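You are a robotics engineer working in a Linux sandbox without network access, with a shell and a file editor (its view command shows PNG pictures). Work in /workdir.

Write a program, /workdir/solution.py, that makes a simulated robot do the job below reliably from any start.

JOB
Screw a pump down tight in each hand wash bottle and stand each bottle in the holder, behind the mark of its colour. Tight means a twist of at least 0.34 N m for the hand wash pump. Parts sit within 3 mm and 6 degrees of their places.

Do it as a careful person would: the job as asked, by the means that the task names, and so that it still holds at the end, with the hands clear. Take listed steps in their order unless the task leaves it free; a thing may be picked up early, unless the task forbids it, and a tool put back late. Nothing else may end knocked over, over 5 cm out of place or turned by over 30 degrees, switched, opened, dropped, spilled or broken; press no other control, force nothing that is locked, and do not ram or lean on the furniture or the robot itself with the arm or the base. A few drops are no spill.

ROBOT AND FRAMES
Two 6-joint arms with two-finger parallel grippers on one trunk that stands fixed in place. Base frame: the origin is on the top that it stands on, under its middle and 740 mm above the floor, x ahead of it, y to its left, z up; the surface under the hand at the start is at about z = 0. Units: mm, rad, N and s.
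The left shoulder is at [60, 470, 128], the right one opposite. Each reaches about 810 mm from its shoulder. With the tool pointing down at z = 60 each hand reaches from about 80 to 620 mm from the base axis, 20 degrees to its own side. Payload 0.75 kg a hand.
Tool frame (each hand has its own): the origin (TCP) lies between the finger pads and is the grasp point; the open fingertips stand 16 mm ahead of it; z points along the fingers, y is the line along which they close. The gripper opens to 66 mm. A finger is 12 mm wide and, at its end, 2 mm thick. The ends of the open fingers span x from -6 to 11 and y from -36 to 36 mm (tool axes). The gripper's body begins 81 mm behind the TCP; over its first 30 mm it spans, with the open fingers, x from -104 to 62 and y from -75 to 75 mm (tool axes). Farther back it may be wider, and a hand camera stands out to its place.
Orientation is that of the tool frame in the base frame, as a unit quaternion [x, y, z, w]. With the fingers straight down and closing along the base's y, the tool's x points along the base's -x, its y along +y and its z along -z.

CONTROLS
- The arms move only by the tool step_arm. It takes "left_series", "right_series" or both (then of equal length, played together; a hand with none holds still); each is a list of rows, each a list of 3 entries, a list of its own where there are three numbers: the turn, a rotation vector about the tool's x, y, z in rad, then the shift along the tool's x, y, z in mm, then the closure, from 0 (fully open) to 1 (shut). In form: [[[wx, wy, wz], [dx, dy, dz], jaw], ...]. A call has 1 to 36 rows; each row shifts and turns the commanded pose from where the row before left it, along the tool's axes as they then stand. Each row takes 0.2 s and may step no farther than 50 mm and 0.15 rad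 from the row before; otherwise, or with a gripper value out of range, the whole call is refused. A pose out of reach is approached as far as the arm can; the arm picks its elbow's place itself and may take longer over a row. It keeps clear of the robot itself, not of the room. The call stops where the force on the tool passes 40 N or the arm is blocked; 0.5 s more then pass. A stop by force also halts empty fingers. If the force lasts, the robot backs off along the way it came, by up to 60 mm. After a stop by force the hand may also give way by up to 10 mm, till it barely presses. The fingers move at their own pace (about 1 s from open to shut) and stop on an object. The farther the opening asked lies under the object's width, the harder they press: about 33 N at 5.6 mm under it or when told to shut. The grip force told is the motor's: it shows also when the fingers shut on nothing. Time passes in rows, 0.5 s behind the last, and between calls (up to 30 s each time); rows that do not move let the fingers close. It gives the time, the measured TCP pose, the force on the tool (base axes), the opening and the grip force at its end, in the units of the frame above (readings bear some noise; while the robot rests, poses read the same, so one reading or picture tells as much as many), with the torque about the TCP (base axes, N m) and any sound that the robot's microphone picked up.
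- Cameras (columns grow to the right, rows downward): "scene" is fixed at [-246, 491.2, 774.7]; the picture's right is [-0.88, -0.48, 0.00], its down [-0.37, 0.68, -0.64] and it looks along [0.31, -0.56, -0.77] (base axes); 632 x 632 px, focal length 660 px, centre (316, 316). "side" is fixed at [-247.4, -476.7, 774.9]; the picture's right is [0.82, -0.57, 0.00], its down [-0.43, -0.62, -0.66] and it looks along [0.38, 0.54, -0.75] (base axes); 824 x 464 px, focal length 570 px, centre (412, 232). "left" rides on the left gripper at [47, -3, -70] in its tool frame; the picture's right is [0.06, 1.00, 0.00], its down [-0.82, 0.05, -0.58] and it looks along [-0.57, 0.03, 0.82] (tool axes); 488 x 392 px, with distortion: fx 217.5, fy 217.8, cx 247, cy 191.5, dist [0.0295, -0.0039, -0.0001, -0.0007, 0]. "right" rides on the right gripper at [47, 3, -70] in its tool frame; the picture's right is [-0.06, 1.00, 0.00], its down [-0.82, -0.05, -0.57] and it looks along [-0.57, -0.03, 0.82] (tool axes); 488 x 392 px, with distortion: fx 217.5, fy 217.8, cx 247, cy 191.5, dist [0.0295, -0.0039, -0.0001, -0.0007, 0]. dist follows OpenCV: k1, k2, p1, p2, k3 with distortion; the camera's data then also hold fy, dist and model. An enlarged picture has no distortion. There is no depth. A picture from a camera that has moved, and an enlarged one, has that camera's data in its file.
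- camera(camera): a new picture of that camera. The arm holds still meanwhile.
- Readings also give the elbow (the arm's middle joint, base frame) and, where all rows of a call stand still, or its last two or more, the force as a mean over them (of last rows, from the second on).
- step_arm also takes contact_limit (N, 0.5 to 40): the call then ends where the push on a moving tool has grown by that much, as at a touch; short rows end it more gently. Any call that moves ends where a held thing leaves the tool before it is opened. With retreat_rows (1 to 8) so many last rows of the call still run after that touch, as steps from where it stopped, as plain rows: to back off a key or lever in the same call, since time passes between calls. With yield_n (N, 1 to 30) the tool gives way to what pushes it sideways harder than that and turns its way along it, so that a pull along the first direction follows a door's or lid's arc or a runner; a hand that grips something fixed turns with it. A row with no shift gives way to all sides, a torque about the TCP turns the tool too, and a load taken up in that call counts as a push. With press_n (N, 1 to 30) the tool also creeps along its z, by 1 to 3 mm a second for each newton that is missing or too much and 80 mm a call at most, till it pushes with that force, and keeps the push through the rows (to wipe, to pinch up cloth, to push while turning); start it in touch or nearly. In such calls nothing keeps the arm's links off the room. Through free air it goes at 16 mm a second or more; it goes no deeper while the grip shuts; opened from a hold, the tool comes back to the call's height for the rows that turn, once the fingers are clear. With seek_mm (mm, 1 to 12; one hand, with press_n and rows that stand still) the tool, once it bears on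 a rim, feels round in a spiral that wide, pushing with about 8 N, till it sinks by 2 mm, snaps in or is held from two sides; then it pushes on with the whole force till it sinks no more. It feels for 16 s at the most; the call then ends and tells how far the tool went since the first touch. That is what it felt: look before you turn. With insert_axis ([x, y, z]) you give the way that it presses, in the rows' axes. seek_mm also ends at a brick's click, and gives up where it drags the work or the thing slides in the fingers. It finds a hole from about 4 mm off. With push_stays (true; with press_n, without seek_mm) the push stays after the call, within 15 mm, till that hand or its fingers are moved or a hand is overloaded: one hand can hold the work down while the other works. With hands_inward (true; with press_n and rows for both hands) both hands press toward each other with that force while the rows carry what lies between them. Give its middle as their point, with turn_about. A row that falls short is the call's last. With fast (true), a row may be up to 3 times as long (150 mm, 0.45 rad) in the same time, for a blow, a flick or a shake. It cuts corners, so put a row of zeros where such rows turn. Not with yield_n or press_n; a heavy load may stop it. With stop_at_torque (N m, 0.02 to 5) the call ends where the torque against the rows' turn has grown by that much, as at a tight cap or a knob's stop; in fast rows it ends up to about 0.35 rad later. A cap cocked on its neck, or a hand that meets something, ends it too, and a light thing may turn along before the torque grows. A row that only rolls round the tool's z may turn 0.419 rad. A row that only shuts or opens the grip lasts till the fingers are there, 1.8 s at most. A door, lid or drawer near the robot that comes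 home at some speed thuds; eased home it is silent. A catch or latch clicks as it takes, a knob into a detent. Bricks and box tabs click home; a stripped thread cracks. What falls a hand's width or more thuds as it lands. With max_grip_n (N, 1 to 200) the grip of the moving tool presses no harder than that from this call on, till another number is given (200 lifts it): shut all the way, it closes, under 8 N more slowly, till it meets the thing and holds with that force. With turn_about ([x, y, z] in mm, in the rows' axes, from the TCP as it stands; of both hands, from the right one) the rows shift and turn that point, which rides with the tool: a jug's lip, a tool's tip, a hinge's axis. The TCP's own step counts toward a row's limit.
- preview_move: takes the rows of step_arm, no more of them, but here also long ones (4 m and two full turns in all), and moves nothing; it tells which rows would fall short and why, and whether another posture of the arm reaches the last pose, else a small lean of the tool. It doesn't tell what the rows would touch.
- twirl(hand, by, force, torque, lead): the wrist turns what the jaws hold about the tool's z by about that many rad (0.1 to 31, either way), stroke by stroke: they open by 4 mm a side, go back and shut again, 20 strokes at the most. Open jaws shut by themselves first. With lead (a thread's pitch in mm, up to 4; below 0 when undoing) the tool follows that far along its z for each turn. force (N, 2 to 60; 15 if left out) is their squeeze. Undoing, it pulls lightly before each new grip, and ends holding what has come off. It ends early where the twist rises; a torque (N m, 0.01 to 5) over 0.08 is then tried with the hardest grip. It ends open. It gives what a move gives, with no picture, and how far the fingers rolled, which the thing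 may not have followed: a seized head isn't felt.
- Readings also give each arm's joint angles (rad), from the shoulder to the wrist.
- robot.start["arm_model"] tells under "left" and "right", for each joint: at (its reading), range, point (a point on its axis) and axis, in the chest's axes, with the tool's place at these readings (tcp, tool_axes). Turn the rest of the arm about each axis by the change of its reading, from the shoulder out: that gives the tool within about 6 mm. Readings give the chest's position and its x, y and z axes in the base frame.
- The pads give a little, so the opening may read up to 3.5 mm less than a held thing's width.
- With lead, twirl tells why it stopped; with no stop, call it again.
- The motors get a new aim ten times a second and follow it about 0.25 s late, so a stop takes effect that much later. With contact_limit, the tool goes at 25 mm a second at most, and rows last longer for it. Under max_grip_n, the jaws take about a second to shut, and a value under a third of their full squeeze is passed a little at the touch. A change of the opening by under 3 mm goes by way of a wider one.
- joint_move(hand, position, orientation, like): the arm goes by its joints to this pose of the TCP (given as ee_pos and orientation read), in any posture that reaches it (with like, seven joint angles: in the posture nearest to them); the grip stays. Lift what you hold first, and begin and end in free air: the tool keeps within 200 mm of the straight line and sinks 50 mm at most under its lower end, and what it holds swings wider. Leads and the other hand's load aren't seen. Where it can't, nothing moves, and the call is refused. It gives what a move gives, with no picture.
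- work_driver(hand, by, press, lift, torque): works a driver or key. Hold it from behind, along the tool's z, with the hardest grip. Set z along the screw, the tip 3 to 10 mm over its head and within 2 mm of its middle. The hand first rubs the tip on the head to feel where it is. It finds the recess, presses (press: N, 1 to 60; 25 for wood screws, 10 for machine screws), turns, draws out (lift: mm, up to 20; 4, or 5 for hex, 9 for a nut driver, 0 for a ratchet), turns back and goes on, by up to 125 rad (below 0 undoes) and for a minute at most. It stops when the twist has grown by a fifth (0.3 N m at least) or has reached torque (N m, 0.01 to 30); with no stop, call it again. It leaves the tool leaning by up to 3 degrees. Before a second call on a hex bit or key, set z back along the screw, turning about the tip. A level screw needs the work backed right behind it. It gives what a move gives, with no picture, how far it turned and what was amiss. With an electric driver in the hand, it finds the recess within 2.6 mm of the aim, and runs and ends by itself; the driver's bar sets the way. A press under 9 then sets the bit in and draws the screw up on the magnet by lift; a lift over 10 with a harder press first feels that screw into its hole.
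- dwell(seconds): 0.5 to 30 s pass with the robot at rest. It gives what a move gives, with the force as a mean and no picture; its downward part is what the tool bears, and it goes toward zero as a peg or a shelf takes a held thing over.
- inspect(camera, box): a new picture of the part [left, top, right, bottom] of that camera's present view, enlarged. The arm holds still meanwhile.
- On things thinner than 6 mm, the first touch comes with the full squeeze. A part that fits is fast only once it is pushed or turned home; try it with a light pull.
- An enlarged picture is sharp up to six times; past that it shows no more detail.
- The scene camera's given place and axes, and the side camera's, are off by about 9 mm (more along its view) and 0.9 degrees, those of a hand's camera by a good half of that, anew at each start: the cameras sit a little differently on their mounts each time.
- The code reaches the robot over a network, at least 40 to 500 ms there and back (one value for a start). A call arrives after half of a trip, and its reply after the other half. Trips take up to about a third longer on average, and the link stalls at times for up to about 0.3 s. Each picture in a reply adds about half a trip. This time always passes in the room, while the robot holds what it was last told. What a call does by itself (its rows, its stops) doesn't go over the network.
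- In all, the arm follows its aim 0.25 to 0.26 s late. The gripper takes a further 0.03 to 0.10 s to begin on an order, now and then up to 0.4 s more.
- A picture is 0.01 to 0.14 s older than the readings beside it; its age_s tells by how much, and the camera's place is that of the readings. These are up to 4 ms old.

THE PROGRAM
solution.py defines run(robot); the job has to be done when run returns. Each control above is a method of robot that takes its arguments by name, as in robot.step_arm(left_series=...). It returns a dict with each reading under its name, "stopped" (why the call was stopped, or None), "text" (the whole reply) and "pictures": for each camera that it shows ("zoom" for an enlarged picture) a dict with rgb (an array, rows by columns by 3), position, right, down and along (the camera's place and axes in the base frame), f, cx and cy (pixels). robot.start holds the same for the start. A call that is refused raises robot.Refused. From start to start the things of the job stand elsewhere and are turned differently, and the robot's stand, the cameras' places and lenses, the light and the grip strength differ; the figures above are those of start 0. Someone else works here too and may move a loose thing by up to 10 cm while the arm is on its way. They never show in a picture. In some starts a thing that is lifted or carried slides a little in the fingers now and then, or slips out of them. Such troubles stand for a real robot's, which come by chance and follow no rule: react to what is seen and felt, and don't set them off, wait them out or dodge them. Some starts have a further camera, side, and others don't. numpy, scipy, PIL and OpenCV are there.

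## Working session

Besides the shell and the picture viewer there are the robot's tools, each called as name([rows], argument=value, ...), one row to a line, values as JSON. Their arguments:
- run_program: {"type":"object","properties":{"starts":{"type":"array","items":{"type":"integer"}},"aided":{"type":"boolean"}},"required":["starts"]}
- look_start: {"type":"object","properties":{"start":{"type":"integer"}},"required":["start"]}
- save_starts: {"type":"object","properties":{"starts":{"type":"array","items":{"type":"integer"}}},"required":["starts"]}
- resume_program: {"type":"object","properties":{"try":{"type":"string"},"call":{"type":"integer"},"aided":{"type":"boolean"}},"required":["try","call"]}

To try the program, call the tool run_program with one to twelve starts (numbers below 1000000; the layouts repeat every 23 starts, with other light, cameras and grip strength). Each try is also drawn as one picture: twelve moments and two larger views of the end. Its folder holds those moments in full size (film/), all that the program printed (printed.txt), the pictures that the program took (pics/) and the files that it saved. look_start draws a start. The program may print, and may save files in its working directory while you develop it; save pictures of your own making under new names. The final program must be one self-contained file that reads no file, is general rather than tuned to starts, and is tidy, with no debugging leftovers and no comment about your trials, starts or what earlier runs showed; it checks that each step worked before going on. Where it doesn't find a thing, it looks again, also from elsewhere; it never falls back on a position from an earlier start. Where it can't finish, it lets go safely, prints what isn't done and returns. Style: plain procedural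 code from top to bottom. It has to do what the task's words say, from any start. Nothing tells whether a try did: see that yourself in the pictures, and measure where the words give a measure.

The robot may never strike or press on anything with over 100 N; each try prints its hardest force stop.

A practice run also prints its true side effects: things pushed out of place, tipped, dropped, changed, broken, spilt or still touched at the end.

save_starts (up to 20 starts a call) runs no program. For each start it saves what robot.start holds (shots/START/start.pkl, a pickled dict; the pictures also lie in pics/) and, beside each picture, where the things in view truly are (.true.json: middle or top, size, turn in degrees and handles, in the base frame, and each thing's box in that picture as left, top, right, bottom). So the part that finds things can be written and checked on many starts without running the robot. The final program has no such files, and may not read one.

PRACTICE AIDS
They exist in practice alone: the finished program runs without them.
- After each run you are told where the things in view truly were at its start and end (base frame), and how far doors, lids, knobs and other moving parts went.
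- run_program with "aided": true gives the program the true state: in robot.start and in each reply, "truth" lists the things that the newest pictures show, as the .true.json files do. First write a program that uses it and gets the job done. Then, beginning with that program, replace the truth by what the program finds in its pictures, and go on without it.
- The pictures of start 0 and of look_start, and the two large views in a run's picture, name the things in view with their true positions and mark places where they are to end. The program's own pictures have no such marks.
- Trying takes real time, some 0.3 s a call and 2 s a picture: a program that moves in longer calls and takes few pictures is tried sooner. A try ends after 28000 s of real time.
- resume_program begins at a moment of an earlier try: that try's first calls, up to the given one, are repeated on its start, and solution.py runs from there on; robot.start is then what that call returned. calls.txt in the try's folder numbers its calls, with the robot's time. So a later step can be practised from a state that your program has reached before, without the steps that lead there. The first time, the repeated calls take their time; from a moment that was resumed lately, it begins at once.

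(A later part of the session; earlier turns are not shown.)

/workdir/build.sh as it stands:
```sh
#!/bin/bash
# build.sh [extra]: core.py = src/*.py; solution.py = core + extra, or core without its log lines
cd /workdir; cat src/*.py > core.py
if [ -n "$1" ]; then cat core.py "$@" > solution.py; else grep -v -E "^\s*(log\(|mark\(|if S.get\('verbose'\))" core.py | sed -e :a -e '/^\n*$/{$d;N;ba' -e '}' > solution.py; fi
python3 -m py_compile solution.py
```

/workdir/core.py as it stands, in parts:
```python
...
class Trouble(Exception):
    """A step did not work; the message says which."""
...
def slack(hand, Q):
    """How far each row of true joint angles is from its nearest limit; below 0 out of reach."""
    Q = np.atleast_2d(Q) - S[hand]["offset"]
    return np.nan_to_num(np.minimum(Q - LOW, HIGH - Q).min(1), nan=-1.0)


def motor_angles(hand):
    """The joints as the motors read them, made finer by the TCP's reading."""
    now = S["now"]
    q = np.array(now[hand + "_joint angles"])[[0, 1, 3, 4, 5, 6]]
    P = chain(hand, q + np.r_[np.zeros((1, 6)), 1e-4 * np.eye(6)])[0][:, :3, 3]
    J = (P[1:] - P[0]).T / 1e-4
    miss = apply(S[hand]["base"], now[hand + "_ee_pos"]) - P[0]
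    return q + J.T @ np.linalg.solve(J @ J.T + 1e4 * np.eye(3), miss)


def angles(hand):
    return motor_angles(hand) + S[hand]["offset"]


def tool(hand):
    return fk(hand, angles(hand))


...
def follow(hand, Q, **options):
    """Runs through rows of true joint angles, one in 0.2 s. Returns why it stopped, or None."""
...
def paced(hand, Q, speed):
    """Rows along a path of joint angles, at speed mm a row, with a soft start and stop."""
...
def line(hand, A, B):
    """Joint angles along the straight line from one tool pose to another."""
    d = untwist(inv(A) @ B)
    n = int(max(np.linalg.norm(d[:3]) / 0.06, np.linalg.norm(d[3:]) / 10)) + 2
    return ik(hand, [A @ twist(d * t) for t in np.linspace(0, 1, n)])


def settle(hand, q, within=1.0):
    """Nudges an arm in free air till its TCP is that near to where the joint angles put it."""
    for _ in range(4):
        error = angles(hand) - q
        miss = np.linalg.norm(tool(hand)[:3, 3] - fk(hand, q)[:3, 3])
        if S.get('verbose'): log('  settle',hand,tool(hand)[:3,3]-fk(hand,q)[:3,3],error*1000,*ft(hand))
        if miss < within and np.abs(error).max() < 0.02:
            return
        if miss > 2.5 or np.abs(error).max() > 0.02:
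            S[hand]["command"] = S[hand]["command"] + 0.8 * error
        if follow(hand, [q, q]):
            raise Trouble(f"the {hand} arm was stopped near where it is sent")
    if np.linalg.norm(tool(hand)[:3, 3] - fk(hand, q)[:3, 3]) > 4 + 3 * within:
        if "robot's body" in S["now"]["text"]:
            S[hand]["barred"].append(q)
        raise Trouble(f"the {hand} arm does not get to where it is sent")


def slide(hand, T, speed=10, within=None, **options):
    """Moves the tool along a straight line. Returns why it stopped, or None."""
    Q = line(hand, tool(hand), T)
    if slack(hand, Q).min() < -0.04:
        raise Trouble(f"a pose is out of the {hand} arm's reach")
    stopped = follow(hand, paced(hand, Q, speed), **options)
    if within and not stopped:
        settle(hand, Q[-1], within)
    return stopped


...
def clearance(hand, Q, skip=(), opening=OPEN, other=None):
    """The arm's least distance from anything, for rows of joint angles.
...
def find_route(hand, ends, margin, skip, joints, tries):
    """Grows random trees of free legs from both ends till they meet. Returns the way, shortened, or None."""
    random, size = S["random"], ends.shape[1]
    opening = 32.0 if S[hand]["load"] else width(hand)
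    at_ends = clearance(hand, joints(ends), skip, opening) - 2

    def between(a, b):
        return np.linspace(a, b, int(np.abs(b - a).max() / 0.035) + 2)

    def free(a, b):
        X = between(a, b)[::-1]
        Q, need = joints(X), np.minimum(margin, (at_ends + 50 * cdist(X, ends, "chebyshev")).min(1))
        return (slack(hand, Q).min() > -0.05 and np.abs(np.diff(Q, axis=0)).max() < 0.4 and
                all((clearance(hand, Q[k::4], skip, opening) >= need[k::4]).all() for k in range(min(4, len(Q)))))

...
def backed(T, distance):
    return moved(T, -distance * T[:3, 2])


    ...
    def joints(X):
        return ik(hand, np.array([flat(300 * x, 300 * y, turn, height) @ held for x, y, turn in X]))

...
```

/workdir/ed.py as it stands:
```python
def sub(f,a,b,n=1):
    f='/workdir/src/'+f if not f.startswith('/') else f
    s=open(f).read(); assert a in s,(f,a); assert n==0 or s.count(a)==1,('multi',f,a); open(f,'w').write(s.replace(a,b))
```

View /workdir/v/m1.png

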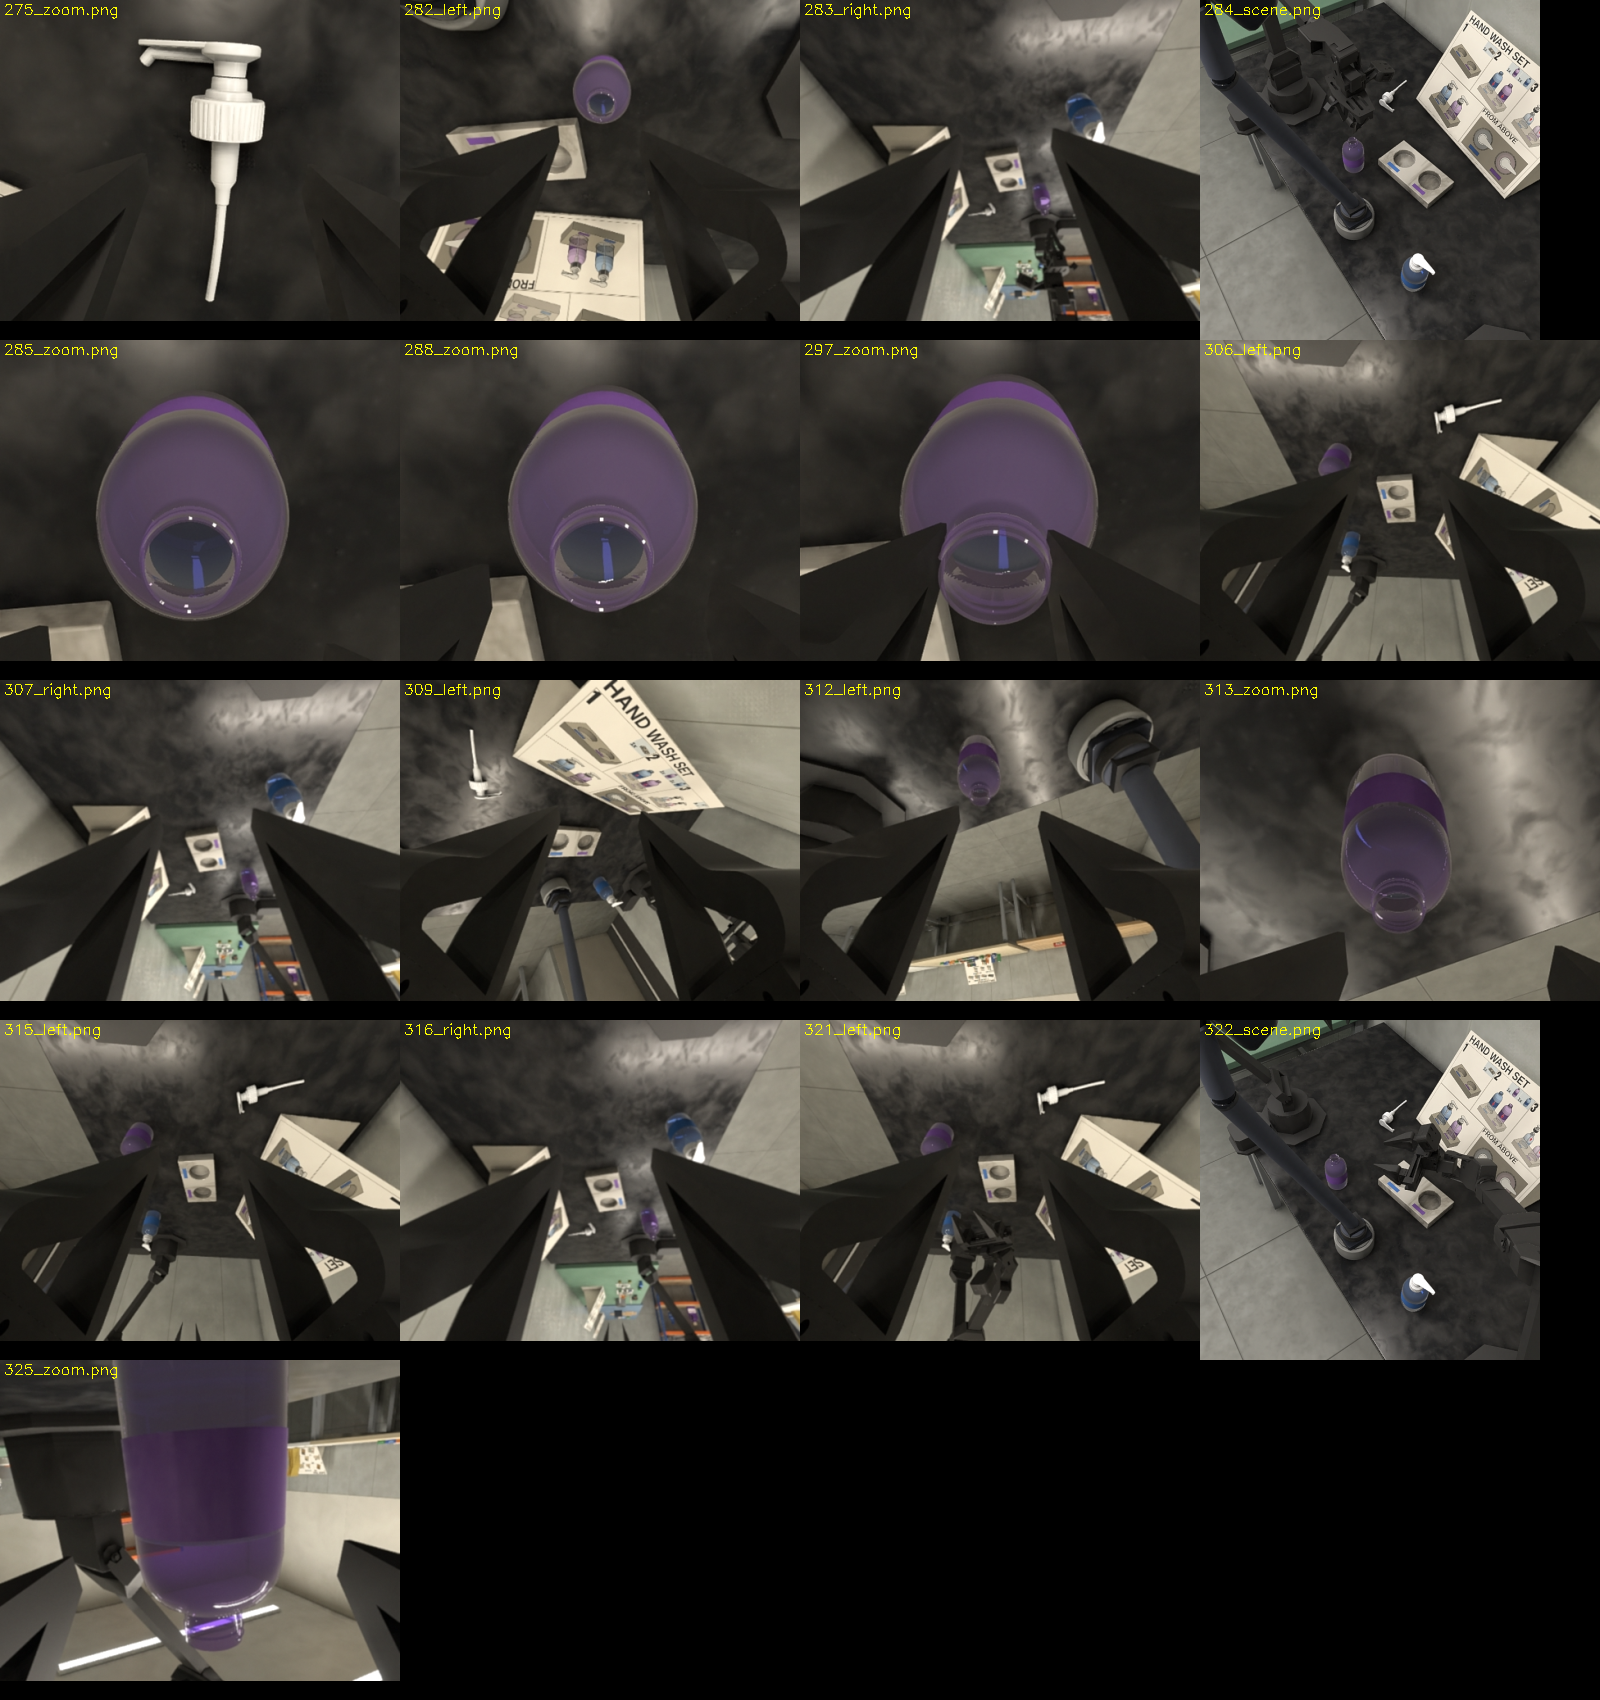

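View /workdir/v/m2.png

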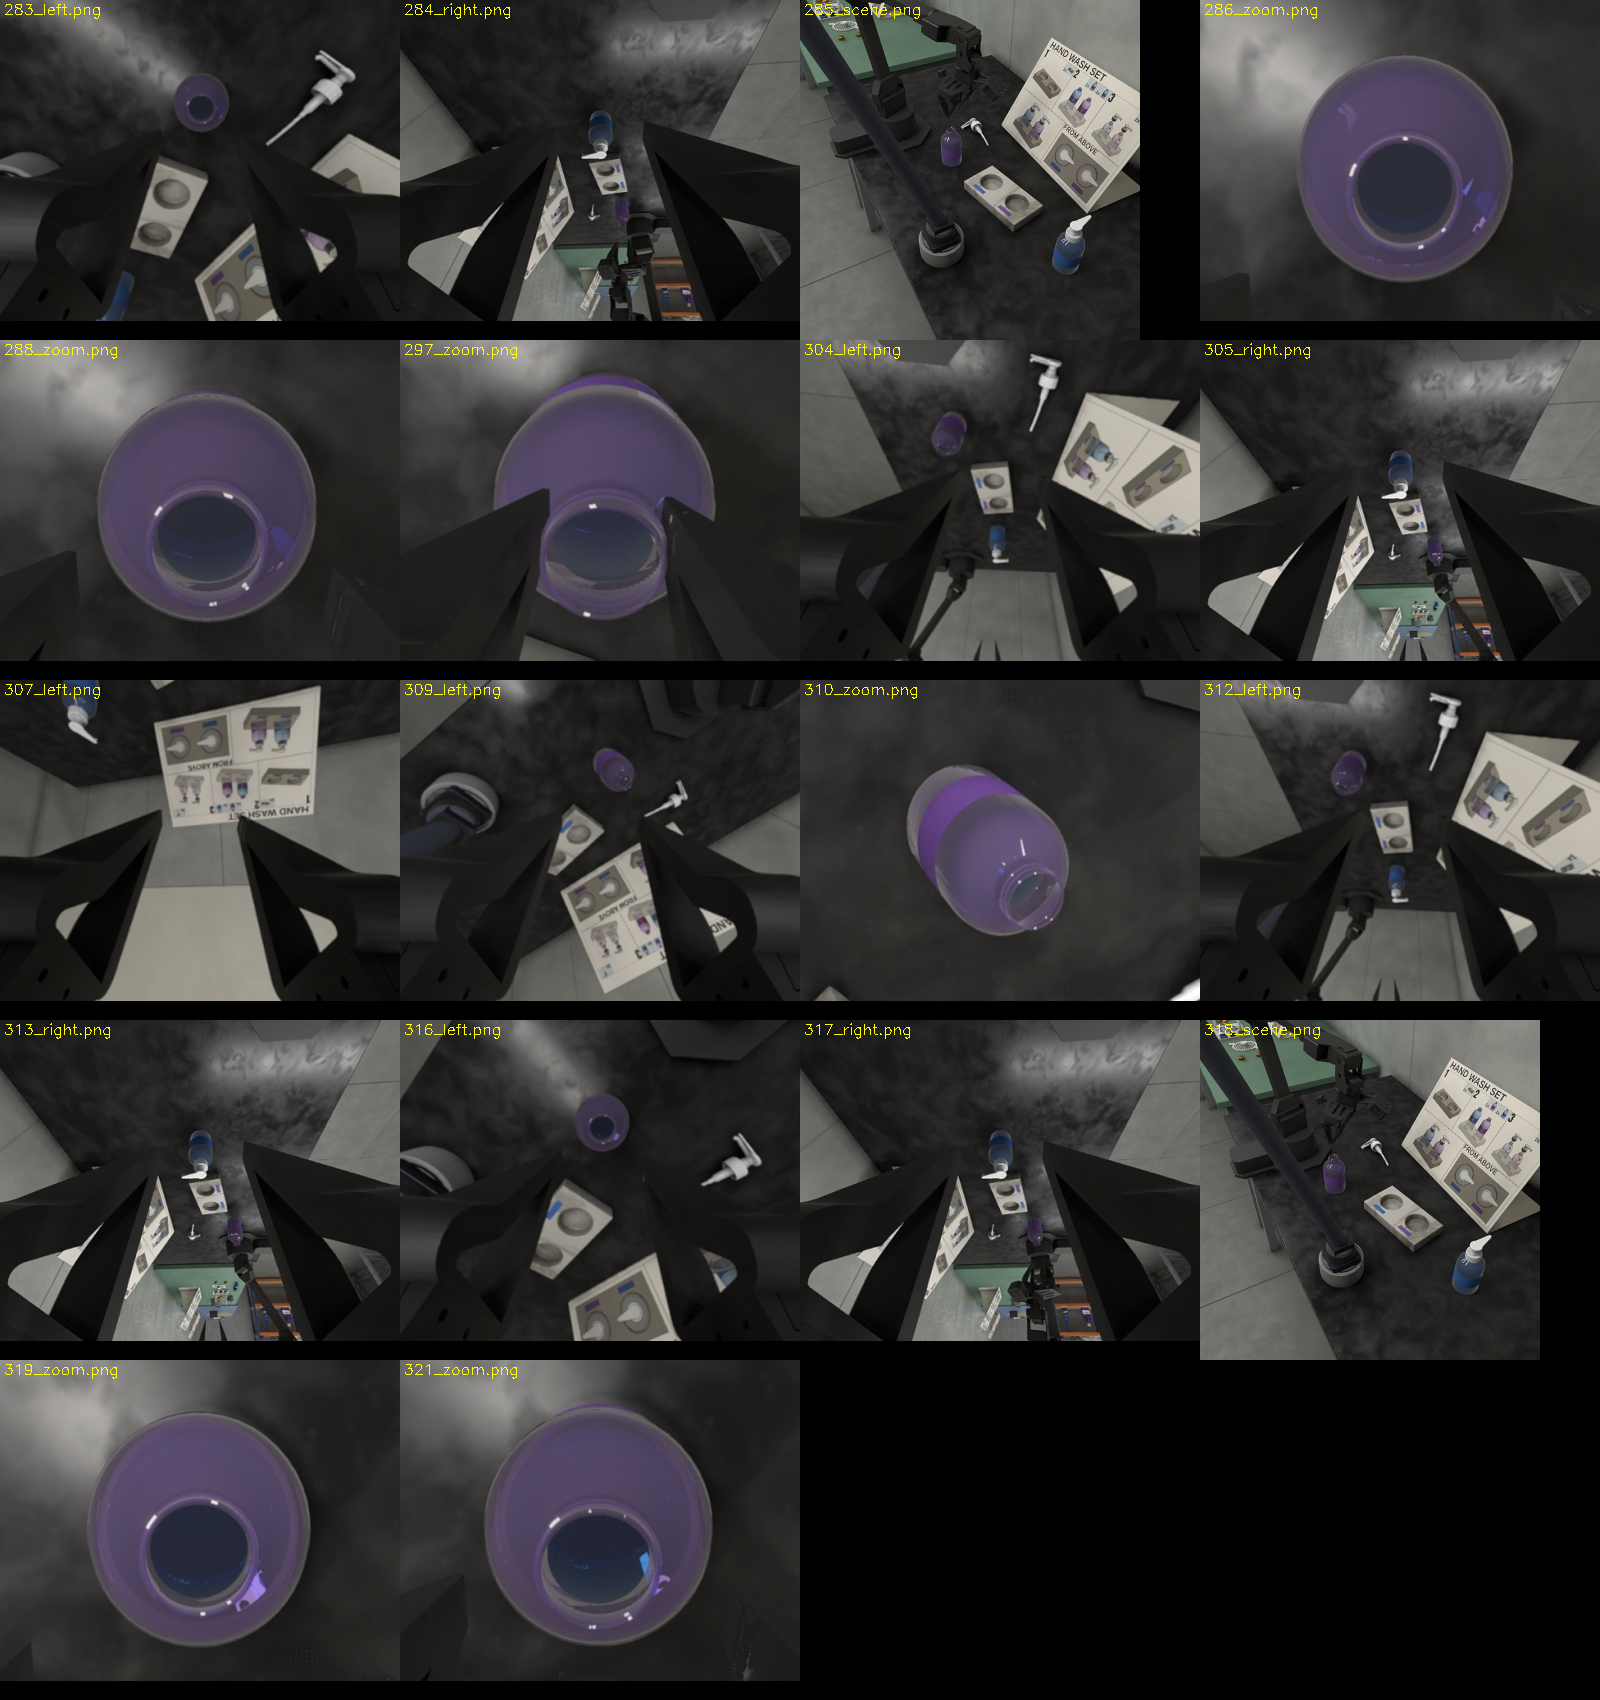

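```bash
cd /workdir && ls -t *.py *.sh | head -70 | tr '\n' ' '; echo; grep -n "def release" -A12 src/80_work.py; nproc; free -g | head -2
```

```text
q.py mont.py final_1.py solution.py core.py x_dev.py build.sh a4.py x_drop.py x_tests.py a3.py a2.py a.py b.py x1.py rp.py held.py pv.py t3.py dev.py sum.sh show.sh t.py t4.py par.sh ed.py t2.py em.py lib.py pnp.py vis.py lib0.py lay.py 
93:def release(hand, distance=70):
94-    """Opens a hand and draws it back along its fingers."""
95-    for name in S[hand]["load"]:
96-        S["things"][name] = at_rest(name, where(name))
97-    opening = OPEN if S[hand]["steadies"] else max(AJAR, width(hand))
98-    S[hand].update(load={}, laden=False, steadies=None)
99-    set_jaws(hand, opening)
100-    slide(hand, backed(tool(hand), distance))
101-
102-
103-def carry(hand, name, goal, height):
104-    """Lifts a held thing and takes it, level, to above a pose."""
105-    start = at_rest(name, where(name))
2
               total        used        free      shared  buff/cache   available
Mem:               3           0           3           0           0           3
```

```bash
cd /workdir && for f in t.py t2.py t3.py t4.py par.sh dev.py lay.py em.py; do echo "=== $f"; head -c 4500 $f; done; ls shots | head -50 | tr '\n' ' '
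```

```text
=== t.py
from ed import sub
sub('20_kin.py','''# The joints' ranges, less a margin; the wrist's bend also keeps off its singular zero.
LOW = np.array([-2.9, -1.7, 0.15, -2.95, 0.25, -2.98])''','''# The joints' ranges, less a margin; the elbow and the wrist also keep off their straight postures.
LOW = np.array([-2.9, -1.7, 0.42, -2.95, 0.25, -2.98])''')
sub('30_move.py','fk(hand, q)[:3, 3]) > 6:','fk(hand, q)[:3, 3]) > 4 + 3 * within:')
sub('70_plan.py','def workable(bottle, pump, top, place, azimuth, margin):','def workable(bottle, pump, top, place, azimuth, margin=12):')
sub('70_plan.py','[0] < margin - 3 or screwing_room(top, place, skip) < margin:','[0] < 9 or screwing_room(top, place, skip) < 12:')
sub('70_plan.py','top, place, azimuth, 12):','top, place, azimuth):')
sub('70_plan.py','''        free = list(islice(stations(bottle, None, top), 0, 120, 10))
    spots = pump_spots(pump, top)[:300]
''','''        free = list(islice(stations(bottle, None, top), 120))
    spots, good = pump_spots(pump, top)[:600], []
''')
sub('70_plan.py','''    for place, azimuth in free:
        good = list(islice((spot for spot in spots if suits(spot, place, azimuth)), 30))
        if len(good) > 4:
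            return good
    return spots[:60]''','''    for place, azimuth in free[::len(free) // 12 + 1]:
        good += islice((spot for spot in spots if suits(spot, place, azimuth)), 30)
        if len(good) > 8:
            break
    return good or list(S["random"].permutation(spots)[:60])''')
sub('55_find.py','''def match(view, name, T, spread=None):''','''def match(view, name, T, spread=None, share=None):''')
sub('55_find.py','''    *_, usual, share = SEARCH[kind(name)]
''','''    *_, usual, least = SEARCH[kind(name)]
''')
sub('55_find.py','result[1] > share and','result[1] > (share or least) and')
sub('80_work.py','''    found = match(view, name, T)
    log("sight"''','''    found = match(view, name, T, share=0.4)
    log("sight"''')
sub('80_work.py','''    elif not recheck(picture(hand), [name]):
        raise''','''    elif not (found and np.linalg.norm((found[0] - T)[:3, 3]) < 3 or recheck(picture(hand), [name])):
        raise''')
s=open('x_dev.py').read()
s=s.replace("""    print('%6.1f'%S['now'].get('time_s',0),'#%d'%CALLS[0],*[fmt(x) for x in a],flush=True)""","""    with open('log.txt','a') as f: print('%6.1f'%S['now'].get('time_s',0),'#%d'%CALLS[0],*[fmt(x) for x in a],file=f)""")
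s=s.replace("known=('time_s','left_','right_','chest')","known=('time_s','left_','right_','chest','left joints allow','right joints allow','stops so far')")
s=s.replace("traceback.print_exc(file=sys.stdout); mark('trouble')","log('Trouble:',sys.exc_info()[1],'@','>'.join(f.name for f in traceback.extract_tb(sys.exc_info()[2])[1:])); mark('trouble')")
open('x_dev.py','w').write(s)
=== t2.py
from dev import *
from mont import mont
def refine(v):
    names=[n for n in S['things']]; pts=[];uvs=[]
    for n in names:
        f=find(v,n,S['things'][n][:2,3],70)
        if f:
            X=np.vstack([outline(v,f[0],p,10)[0] for p,_,_ in shape(n)])
            if kind(n)=='leaflet' and abs(where(n)[1,3]-130)<1: continue
            T=S['things'][n]
            if kind(n)=='pump': X=X[:, :]*[0,0,1]
            pts.append(apply(T,X)); uvs.append(pixels(v,apply(f[0],X)))
    P=np.vstack(pts); U=np.vstack(uvs); e0=v['eye'].copy()
    def r(d):
        v['eye']=e0@twist(d); return np.r_[(pixels(v,P)-U).ravel(),d/([.016]*3+[9,9,15])*3]
    r(least_squares(r,np.zeros(6),loss='soft_l1').x)
ims=[]
for s,c,h in ((6,'scene','left'),(7,'scene','left'),(7,'scene','right'),(7,'side','left'),(4,'scene','right'),(8,'scene','left')):
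    st=setup(s); setup_cams(st)
    v=developed(blank_view(c),st['pictures'][c]); refine(v); k=3
    im=cv2.resize(v['rgb'][...,::-1],None,fx=k,fy=k,interpolation=cv2.INTER_CUBIC); im=np.clip(im*2.3,0,255).astype(np.uint8)
    sx,sy=SHOULDER[h][:2]
    def dots(P,col):
        for u in pixels(v,P): cv2.circle(im,tuple(((u+.5)*k).astype(int).tolist()),1,col,-1)
    dots(rings((105,0,sx,sy),(105,20,sx,sy)),(0,255,0)); dots(rings((62,20,sx,sy),(62,80,sx,sy)),(0,0,255))
    B=oblong(sx-140,sy,60,50,68)[[0,1,3,2,0]]
    for a,b in zip(B,B[1:]): dots(np.linspace(a,b,20),(255,255,0))
    dots(np.linspace([-80,-560,0],[-80,560,0],200),(0,255,255))
    q=angles(h); R=(turns(2,SENSE[h]*q[:1])@turns(1,q[1:2]))[0]
    dots(np.linspace(SHOULDER[h],SHOULDER[h]+300*R[:,2],30),(255,0,255))
    u=(pixels(v,SHOULDER[h]*[0.3,.9,.4])*k).astype(int); x0,y0=np.maximum(u-330,0)
    cv2.imwrite(f'v/l{s}{c}{h}.png',im[y0:y0+660,x0:x0+660]); ims.append(f'v/l{s}{c}{h}.png')
mont(ims,'v/a.png',3,660,660)
=== t3.py
"""dry run of the whole plan with perfect arms and eyes. usage: t3.py starts seed [jitter]"""
from dev import *
import traceback
MSG=[]; ST={}; core.ft=lambda h:()
core.angles=lambda h:S[h]['q']
core.motor_angles=core.angles
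core.width=lambda h:S[h]['w']
def follow(h,Q,**k):
    Q=np.atleast_2d(Q); ST['rows']+=len(Q)+3
    assert not np.isnan(Q).any()
    ST['jump']=max(ST['jump'],np.abs(np.diff(np.r_[[S[h]['q']],Q],axis=0)).max())
    S[h]['q']=Q[-1].copy()
core.follow=follow
def set_jaws(h,o,**k):
    S[h]['jaw']=max(1-o/OPEN,0); S[h]['w']=o if o else ST['thick']; ST['rows']+=11; return S[h]['w']
core.set_jaws=set_jaws
_g=core.grasp
def grasp(h,n,g,t): ST['thick']=t; _g(h,n,g,t)
core.grasp=grasp
core.settle=lambda *a,**k:None
core.sight=lambda *a:None; core.watch=lambda:None; core.sight_neck=lambda *a:None; core.sight_collar=lambda *a:0
core.in_hand=lambda h,n:inv(S[h]['load'][n]); core.picture=lambda *a:None; core.recheck=lambda *a:True
def felt(h):
    d=np.abs(S[h]['q'][5]-ST.get('roll',S[h]['q'][5])); ST['roll']=S[h]['q'][5]
    ST['turned']+=d if d<0.4 else 0.3
    return 0.12+max(0,ST['turned']-ST['need'])*1.1
core.twist_felt=felt
_s=core.screw
def screw(h,b): ST.update(turned=0,need=S['random'].uniform(8.5,12)); _s(h,b)
core.screw=screw
_fr=core.find_route
def fr(h,e,m,s,j,c):
    t=time.time(); r=_fr(h,e,m,s,j,c)
    if c>250 and r: MSG.append('[m%.0f]'%m)
    return r
core.find_route=fr
def lg(*a):
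    if a[0]=='SHIFT': MSG.append('%s%s %s h%d (%.0f,%.0f)'%('' if a[5] else 'VIA ',a[1].replace(' bottle',''),a[2][0],a[4],*a[3][:2])+(' [z%.0f g%.0f]'%(a[6][2,3],grip_leeway(a[2],[S['things'][a[1]]@a[6]],(a[1],'table','arm'),jaws_for(a[1],a[6])[0])[0]) if 'pump' in a[1] else ''))
    if a[0]=='STATION': MSG.append('ST(%.0f,%.0f)'%tuple(a[4][:2]))
def jitter(rnd):
    name=rnd.choice([n for n in S['things'] if n!='leaflet']); T=S['things'][name]
    for _ in range(200):
        T2=moved(T,rnd.uniform(40,100)*heading(rnd.uniform(0,6.3)))
        if name=='holder':
            S['things'][name]=T2
            ok=all(spot_gaps(n,[S['things'][n]])[0]>8 for n in S['things'] if kind(n) in BALLS) and room_gap(corners('holder',T2,0),('holder',)).min()>8
            S['things'][name]=T
        else: ok=spot_gaps(name,[T2])[0]>8
        if ok: S['things'][name]=T2; MSG.append('<%s %.0f %.0f>'%(name,*T2[:2,3])); return
def dry(s,seed,jit):
    st=setup(s); S['random']=np.random.default_rng(s+seed); MSG.clear(); t=time.time(); core.log=lg
    ST.clear(); ST.update(rows=0,jump=0)
    for h in HANDS:
        side=-SENSE[h]; S[h].update(q=ik(h, frame([210, side * 380, 340], [0, -side * 0.2, -1], [0, side, 0]))[0],w=66.)
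    if jit: jitter(np.random.default_rng(1000*seed+s))
    try:
        for b in BOTTLES: core.fit_pump(b)
        for b in BOTTLES: core.stand(b) if hasattr(core,'stand') else core.shift(b, [pocket(b)], [HIGH_CARRY], lambda hand, name, _: lower_into_pocket(hand, name))
    except Trouble as e: MSG.append('FAIL '+str(e)+' @'+'>'.join(f.name for f in traceback.extract_tb(e.__traceback__)[1:]))
    print(s,' | '.join(MSG),'jump %.2f sim %.0fs cpu %.0fs'%(ST['jump'],ST['rows']*.2,time.time()-t),flush=True)
if __name__=='__main__':
    for s in eval(sys.argv[1]): dry(s,int(sys.argv[2]),len(sys.argv)>3)
=== t4.py
from t3 import *
import t3
L=int(sys.argv[1])
setup(L); print({n:(T[:3,3].round(),np.degrees(bearing(T[:3,2] if 'pump' in n else T[:3,0])).round()) for n,T in S['things'].items()})
_r=core.route
def r(h,ends,m,skip=(),joints=np.asarray):
    try: return _r(h,ends,m,skip,joints)
    except Trouble:
        if joints is np.asarray:
            print('ends',ends,[fk(h,e)[:3,3] for e in ends],clearance(h,np.array(ends),skip,32))
            for sk in (['arm'],['leaflet'],['blue bottle'],['table'],['holder']): print(sk,clearance(h,np.linspace(*ends,15),sk,32))
            print('other',tool(OTHER[h])[:3,3],chain(OTHER[h],angles(OTHER[h]))[1:], [where(n) for n in S[h]['load']])
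        raise
core.route=r
dry(L,int(sys.argv[2]),len(sys.argv)>3)
=== par.sh
#!/bin/bash
export OPENBLAS_NUM_THREADS=1; cd /workdir
(timeout 570 python3 t3.py 'range(0,23,2)' "$@" > p1.out 2>&1 & timeout 570 python3 t3.py 'range(1,23,2)' "$@" > p2.out 2>&1; wait); cat p1.out p2.out | sort -n -s -k1,1
=== dev.py
import json,pickle,sys,time
from core import *
import core
np.set_printoptions(precision=2,suppress=True,linewidth=170)
def truth_all(s):
    T={}
    for c in ('scene','side','left','right'):
        try: t=json.load(open(f'/workdir/shots/{s}/pics/000_{c}.true.json'))['things']
        except Exception: continue
        for x in t: T[(x['name'],tuple(x['centre']))]=x
    return list(T.values())
def lying_pump(x):
    d=heading(np.radians(x['yaw']+90)); side=np.cross(d,UP)
    nx=np.cos(.3)*side-np.sin(.3)*UP
    return frame(np.array(x['centre'])-36*d-14.5*nx,-d,nx)
def things_of(tr):
    W={}
    b=sorted([x for x in tr if 'bottle' in x['name'] and 'holder' not in x['name']],key=lambda x:x['centre'][1])
    for x,c in zip(b,COLOURS): W[c+' bottle']=flat(*x['centre'][:2])
    for i,x in enumerate(sorted([x for x in tr if 'pump' in x['name']],key=lambda x:x['centre'][1])): W[('first','second')[i]+' pump']=lying_pump(x)
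    for x in tr:
        for k in('holder','leaflet'):
            if k in x['name']: W[k]=flat(*x['centre'][:2],np.radians(x['yaw']))
    return W
def setup(s):
    st=pickle.load(open(f'/workdir/shots/{s}/start.pkl','rb'))
    S['now']=st; S['floor']=0; S['random']=np.random.default_rng(0)
    for h in HANDS: S[h]=dict(base=np.eye(4),offset=np.zeros(6),load={},jaw=0,drag=np.zeros(6),laden=False,steadies=None,barred=[])
    S['setbacks']=0; S['collar']={}; S['tight']=set(); S['pumps']=['first pump','second pump']; core.log=lambda *a:None; core.mark=core.log
    S['things']=things_of(truth_all(s))
    if 'leaflet' not in S['things']: S['things']['leaflet']=flat(450,130,-np.pi/2)
    return st
MOUNT0={'left':frame([47.3,-2.9,-70.8],[-0.574,0.035,0.818],[0.0605,0.998,0]),'right':frame([47.2,2.6,-70.4],[-0.574,-0.034,0.818],[-0.06,0.998,0])}
def setup_cams(st):
    S['lens']=st['pictures']; S['fixed']={c:given_eye(p) for c,p in st['pictures'].items() if c not in HANDS}
    for h in HANDS: S[h]['mount']=MOUNT[h]
def draw(view,name,T,im=None,k=1,reach=1.5,own=()):
    if im is None: im=cv2.resize(view['rgb'][...,::-1].copy(),None,fx=k,fy=k,interpolation=cv2.INTER_CUBIC)
    E=edges(view,name,T,reach,own)
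    for e,u in zip(E,pixels(view,apply(T,E[:,:3]))):
        good=e[7]>.3 and abs((u-e[5:7])@e[3:5])<max(.9*e[8],1)
        cv2.circle(im,tuple((np.clip((u+.5)*k-.5,-1e4,1e4)*16).astype(int).tolist()),14,(0,255,0) if good else (0,0,255),-1,cv2.LINE_AA,4)
    return im
=== lay.py
import json,pickle,numpy as np
for s in range(40):
    st=pickle.load(open(f'shots/{s}/start.pkl','rb'))
    t=json.load(open(f'shots/{s}/pics/000_scene.true.json'))['things']
    print(s,list(st['pictures'].keys()), st['left_ee_pos'], st['right_ee_pos'], st['chest position'], st['arm_model']['left']['point'][1])
    print('    ',' | '.join(f"{x['name'].split()[-1]} {x['centre']} {x['yaw']}" +(f" {x['size']}" if s<3 or 1 and x['name'].split()[-1] in('bottle',) else '') for x in t))
    p=st['pictures']['scene']; print('     scene',p['position'],p['rgb'].shape,p['f'], st['pictures']['left']['rgb'].shape, st['pictures']['left']['f'])
=== em.py
from vis import *
from scipy.optimize import least_squares
def grav(m,q):
    T,P,A=fk(m,q,True); g=np.array([0,0,-9.81e-3])
    M=[(1,0.79,P[1]+0.7*(P[2]-P[1])),(2,0.6,P[2]+0.35*(P[4]-P[2])),(3,0.32,P[2]+0.83*(P[4]-P[2])),(4,0.085,apply(T,[0,0,-150])),(5,0.7,apply(T,[-10,0,-105]))]
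    return np.array([sum(mm*np.cross(r-P[i],g)@A[i] for k,mm,r in M if k>=i) for i in range(6)])
def run(feat,verbose=True):
  tot=[]
  for st in(10,17,1,8):
    am,out=pickle.load(open(f'pnp{st}.pkl','rb'))
    for h in HANDS:
        m=arm_model({'arm_model':am},h); D=[d for d in out if d['h']==h]
        tau=np.array([grav(m,d['q']) for d in D]); L=np.array([np.linalg.cholesky(np.linalg.inv(np.linalg.inv(d['A'])*0.5**2+np.diag([.001]*3+[.3]*3)**2)).T for d in D])
        Q=np.array([d['q'] for d in D]); S=np.array([np.sign(d['qc']-d['qp']) for d in D]); Ti=np.array([inv(d['T']) for d in D]); H=np.array([d['H'] for d in D])
        def err(v):
            q=Q+v[6:12]
            if 'c' in feat: q=q+v[15:21]*tau
            if 'b' in feat: q=q+v[21:27]*S
            if 's' in feat: q=q+v[27:33]*np.tanh(tau/0.05)
            if 'g' in feat: q=q+v[33:39]*(Q-[1.2,0.3,1.3,0,1.4,0])
            E=Ti@np.linalg.inv(bfk(m,q)[0]@CAM[h]@twist(v[:6]))@H@twist([0,0,v[12],v[13],v[14],0])
            return np.c_[Rot.from_matrix(E[:,:3,:3]).as_rotvec(),E[:,:3,3]]
        sig=np.r_[[.02]*3,[8]*3,[.05]*6,.005,.4,.4,[.05]*24]
        def f(v): return np.r_[np.einsum('nij,nj->ni',L,err(v)).ravel(),v/sig]
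        sol=least_squares(f,np.zeros(39),x_scale=sig,max_nfev=10)
        sol=least_squares(f,sol.x,loss='cauchy',f_scale=2,x_scale=sig,max_nfev=40)
        v=sol.x; E=err(v)*[57,57,57,1,1,1]
        tot.append(sol.cost)
        if verbose:
            print(st,h,'cost %.0f'%sol.cost,'med',np.median(np.abs(E),0),'mount',v[:6]*[57,57,57,1,1,1],'off',v[6:12]*1e3)
            for k,nm in enumerate('cbsg'):
                if nm in feat: print('      ',nm,v[15+6*k:21+6*k]*1e3)
  print(feat,np.round(tot),flush=True)
if __name__=='__main__':
    run('');run('c');run('cb',False);run('cs',False);run('cg',False);run('cbsg')
0 1 10 11 12 13 14 15 16 17 18 19 2 20 21 22 23 24 25 26 27 28 29 3 30 31 32 33 34 35 36 37 38 39 4 5 6 7 8 9 
```

```bash
cd /workdir && cat > t.py <<'E'
from ed import sub
sub('20_kin.py','''def motor_angles(hand):''','''def within_reach(hand, Q):
    """Which rows of true joint angles the arm may pass, also where it has come to rest past a limit."""
    return slack(hand, Q) > min(-0.04, slack(hand, angles(hand))[0] - 0.03)


def motor_angles(hand):''')
sub('30_move.py','''    if slack(hand, Q).min() < -0.04:
        raise Trouble(f"a pose is out of the {hand} arm's reach")
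    stopped = follow(hand, paced(hand, Q, speed), **options)''','''    if not within_reach(hand, Q).all():
        raise Trouble(f"a pose is out of the {hand} arm's reach")
    stopped = follow(hand, paced(hand, Q, speed), **options)''')
sub('30_move.py','''        if follow(hand, [q, q]):
            raise Trouble(f"the {hand} arm was stopped near where it is sent")''','''        stopped = follow(hand, [q, q])
        if stopped:
            raise Trouble(f"the {hand} arm was stopped near where it is sent: {stopped}")''')
sub('40_room.py','''    at_ends = clearance(hand, joints(ends), skip, opening) - 2
''','''    at_ends = clearance(hand, joints(ends), skip, opening) - 2
    least = min(-0.05, slack(hand, angles(hand))[0] - 0.03)
''')
sub('40_room.py','''slack(hand, Q).min() > -0.05 and''','''slack(hand, Q).min() > least and''')
sub('80_work.py','''    """Opens a hand and draws it back along its fingers."""''','''    """Opens a hand and draws it back along its fingers, as far as the arm reaches."""''')
sub('80_work.py','''    slide(hand, backed(tool(hand), distance))
''','''    Q = line(hand, tool(hand), backed(tool(hand), distance))
    Q = Q[np.logical_and.accumulate(within_reach(hand, Q))]
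    if len(Q) > 1:
        follow(hand, paced(hand, Q, 10))
''')
E
python3 t.py && ./build.sh x_dev.py && cp final_1.py solution.py && grep -n "slack(" core.py
```

```text
149:def slack(hand, Q):
157:    return slack(hand, Q) > min(-0.04, slack(hand, angles(hand))[0] - 0.03)
427:    room = 250 * slack(hand, Q)
452:    least = min(-0.05, slack(hand, angles(hand))[0] - 0.03)
460:        return (slack(hand, Q).min() > least and np.abs(np.diff(Q, axis=0)).max() < 0.4 and
500:    if slack(hand, goal)[0] < -0.04:
1005:    Q = Q[slack(hand, Q) > 0.08]
```

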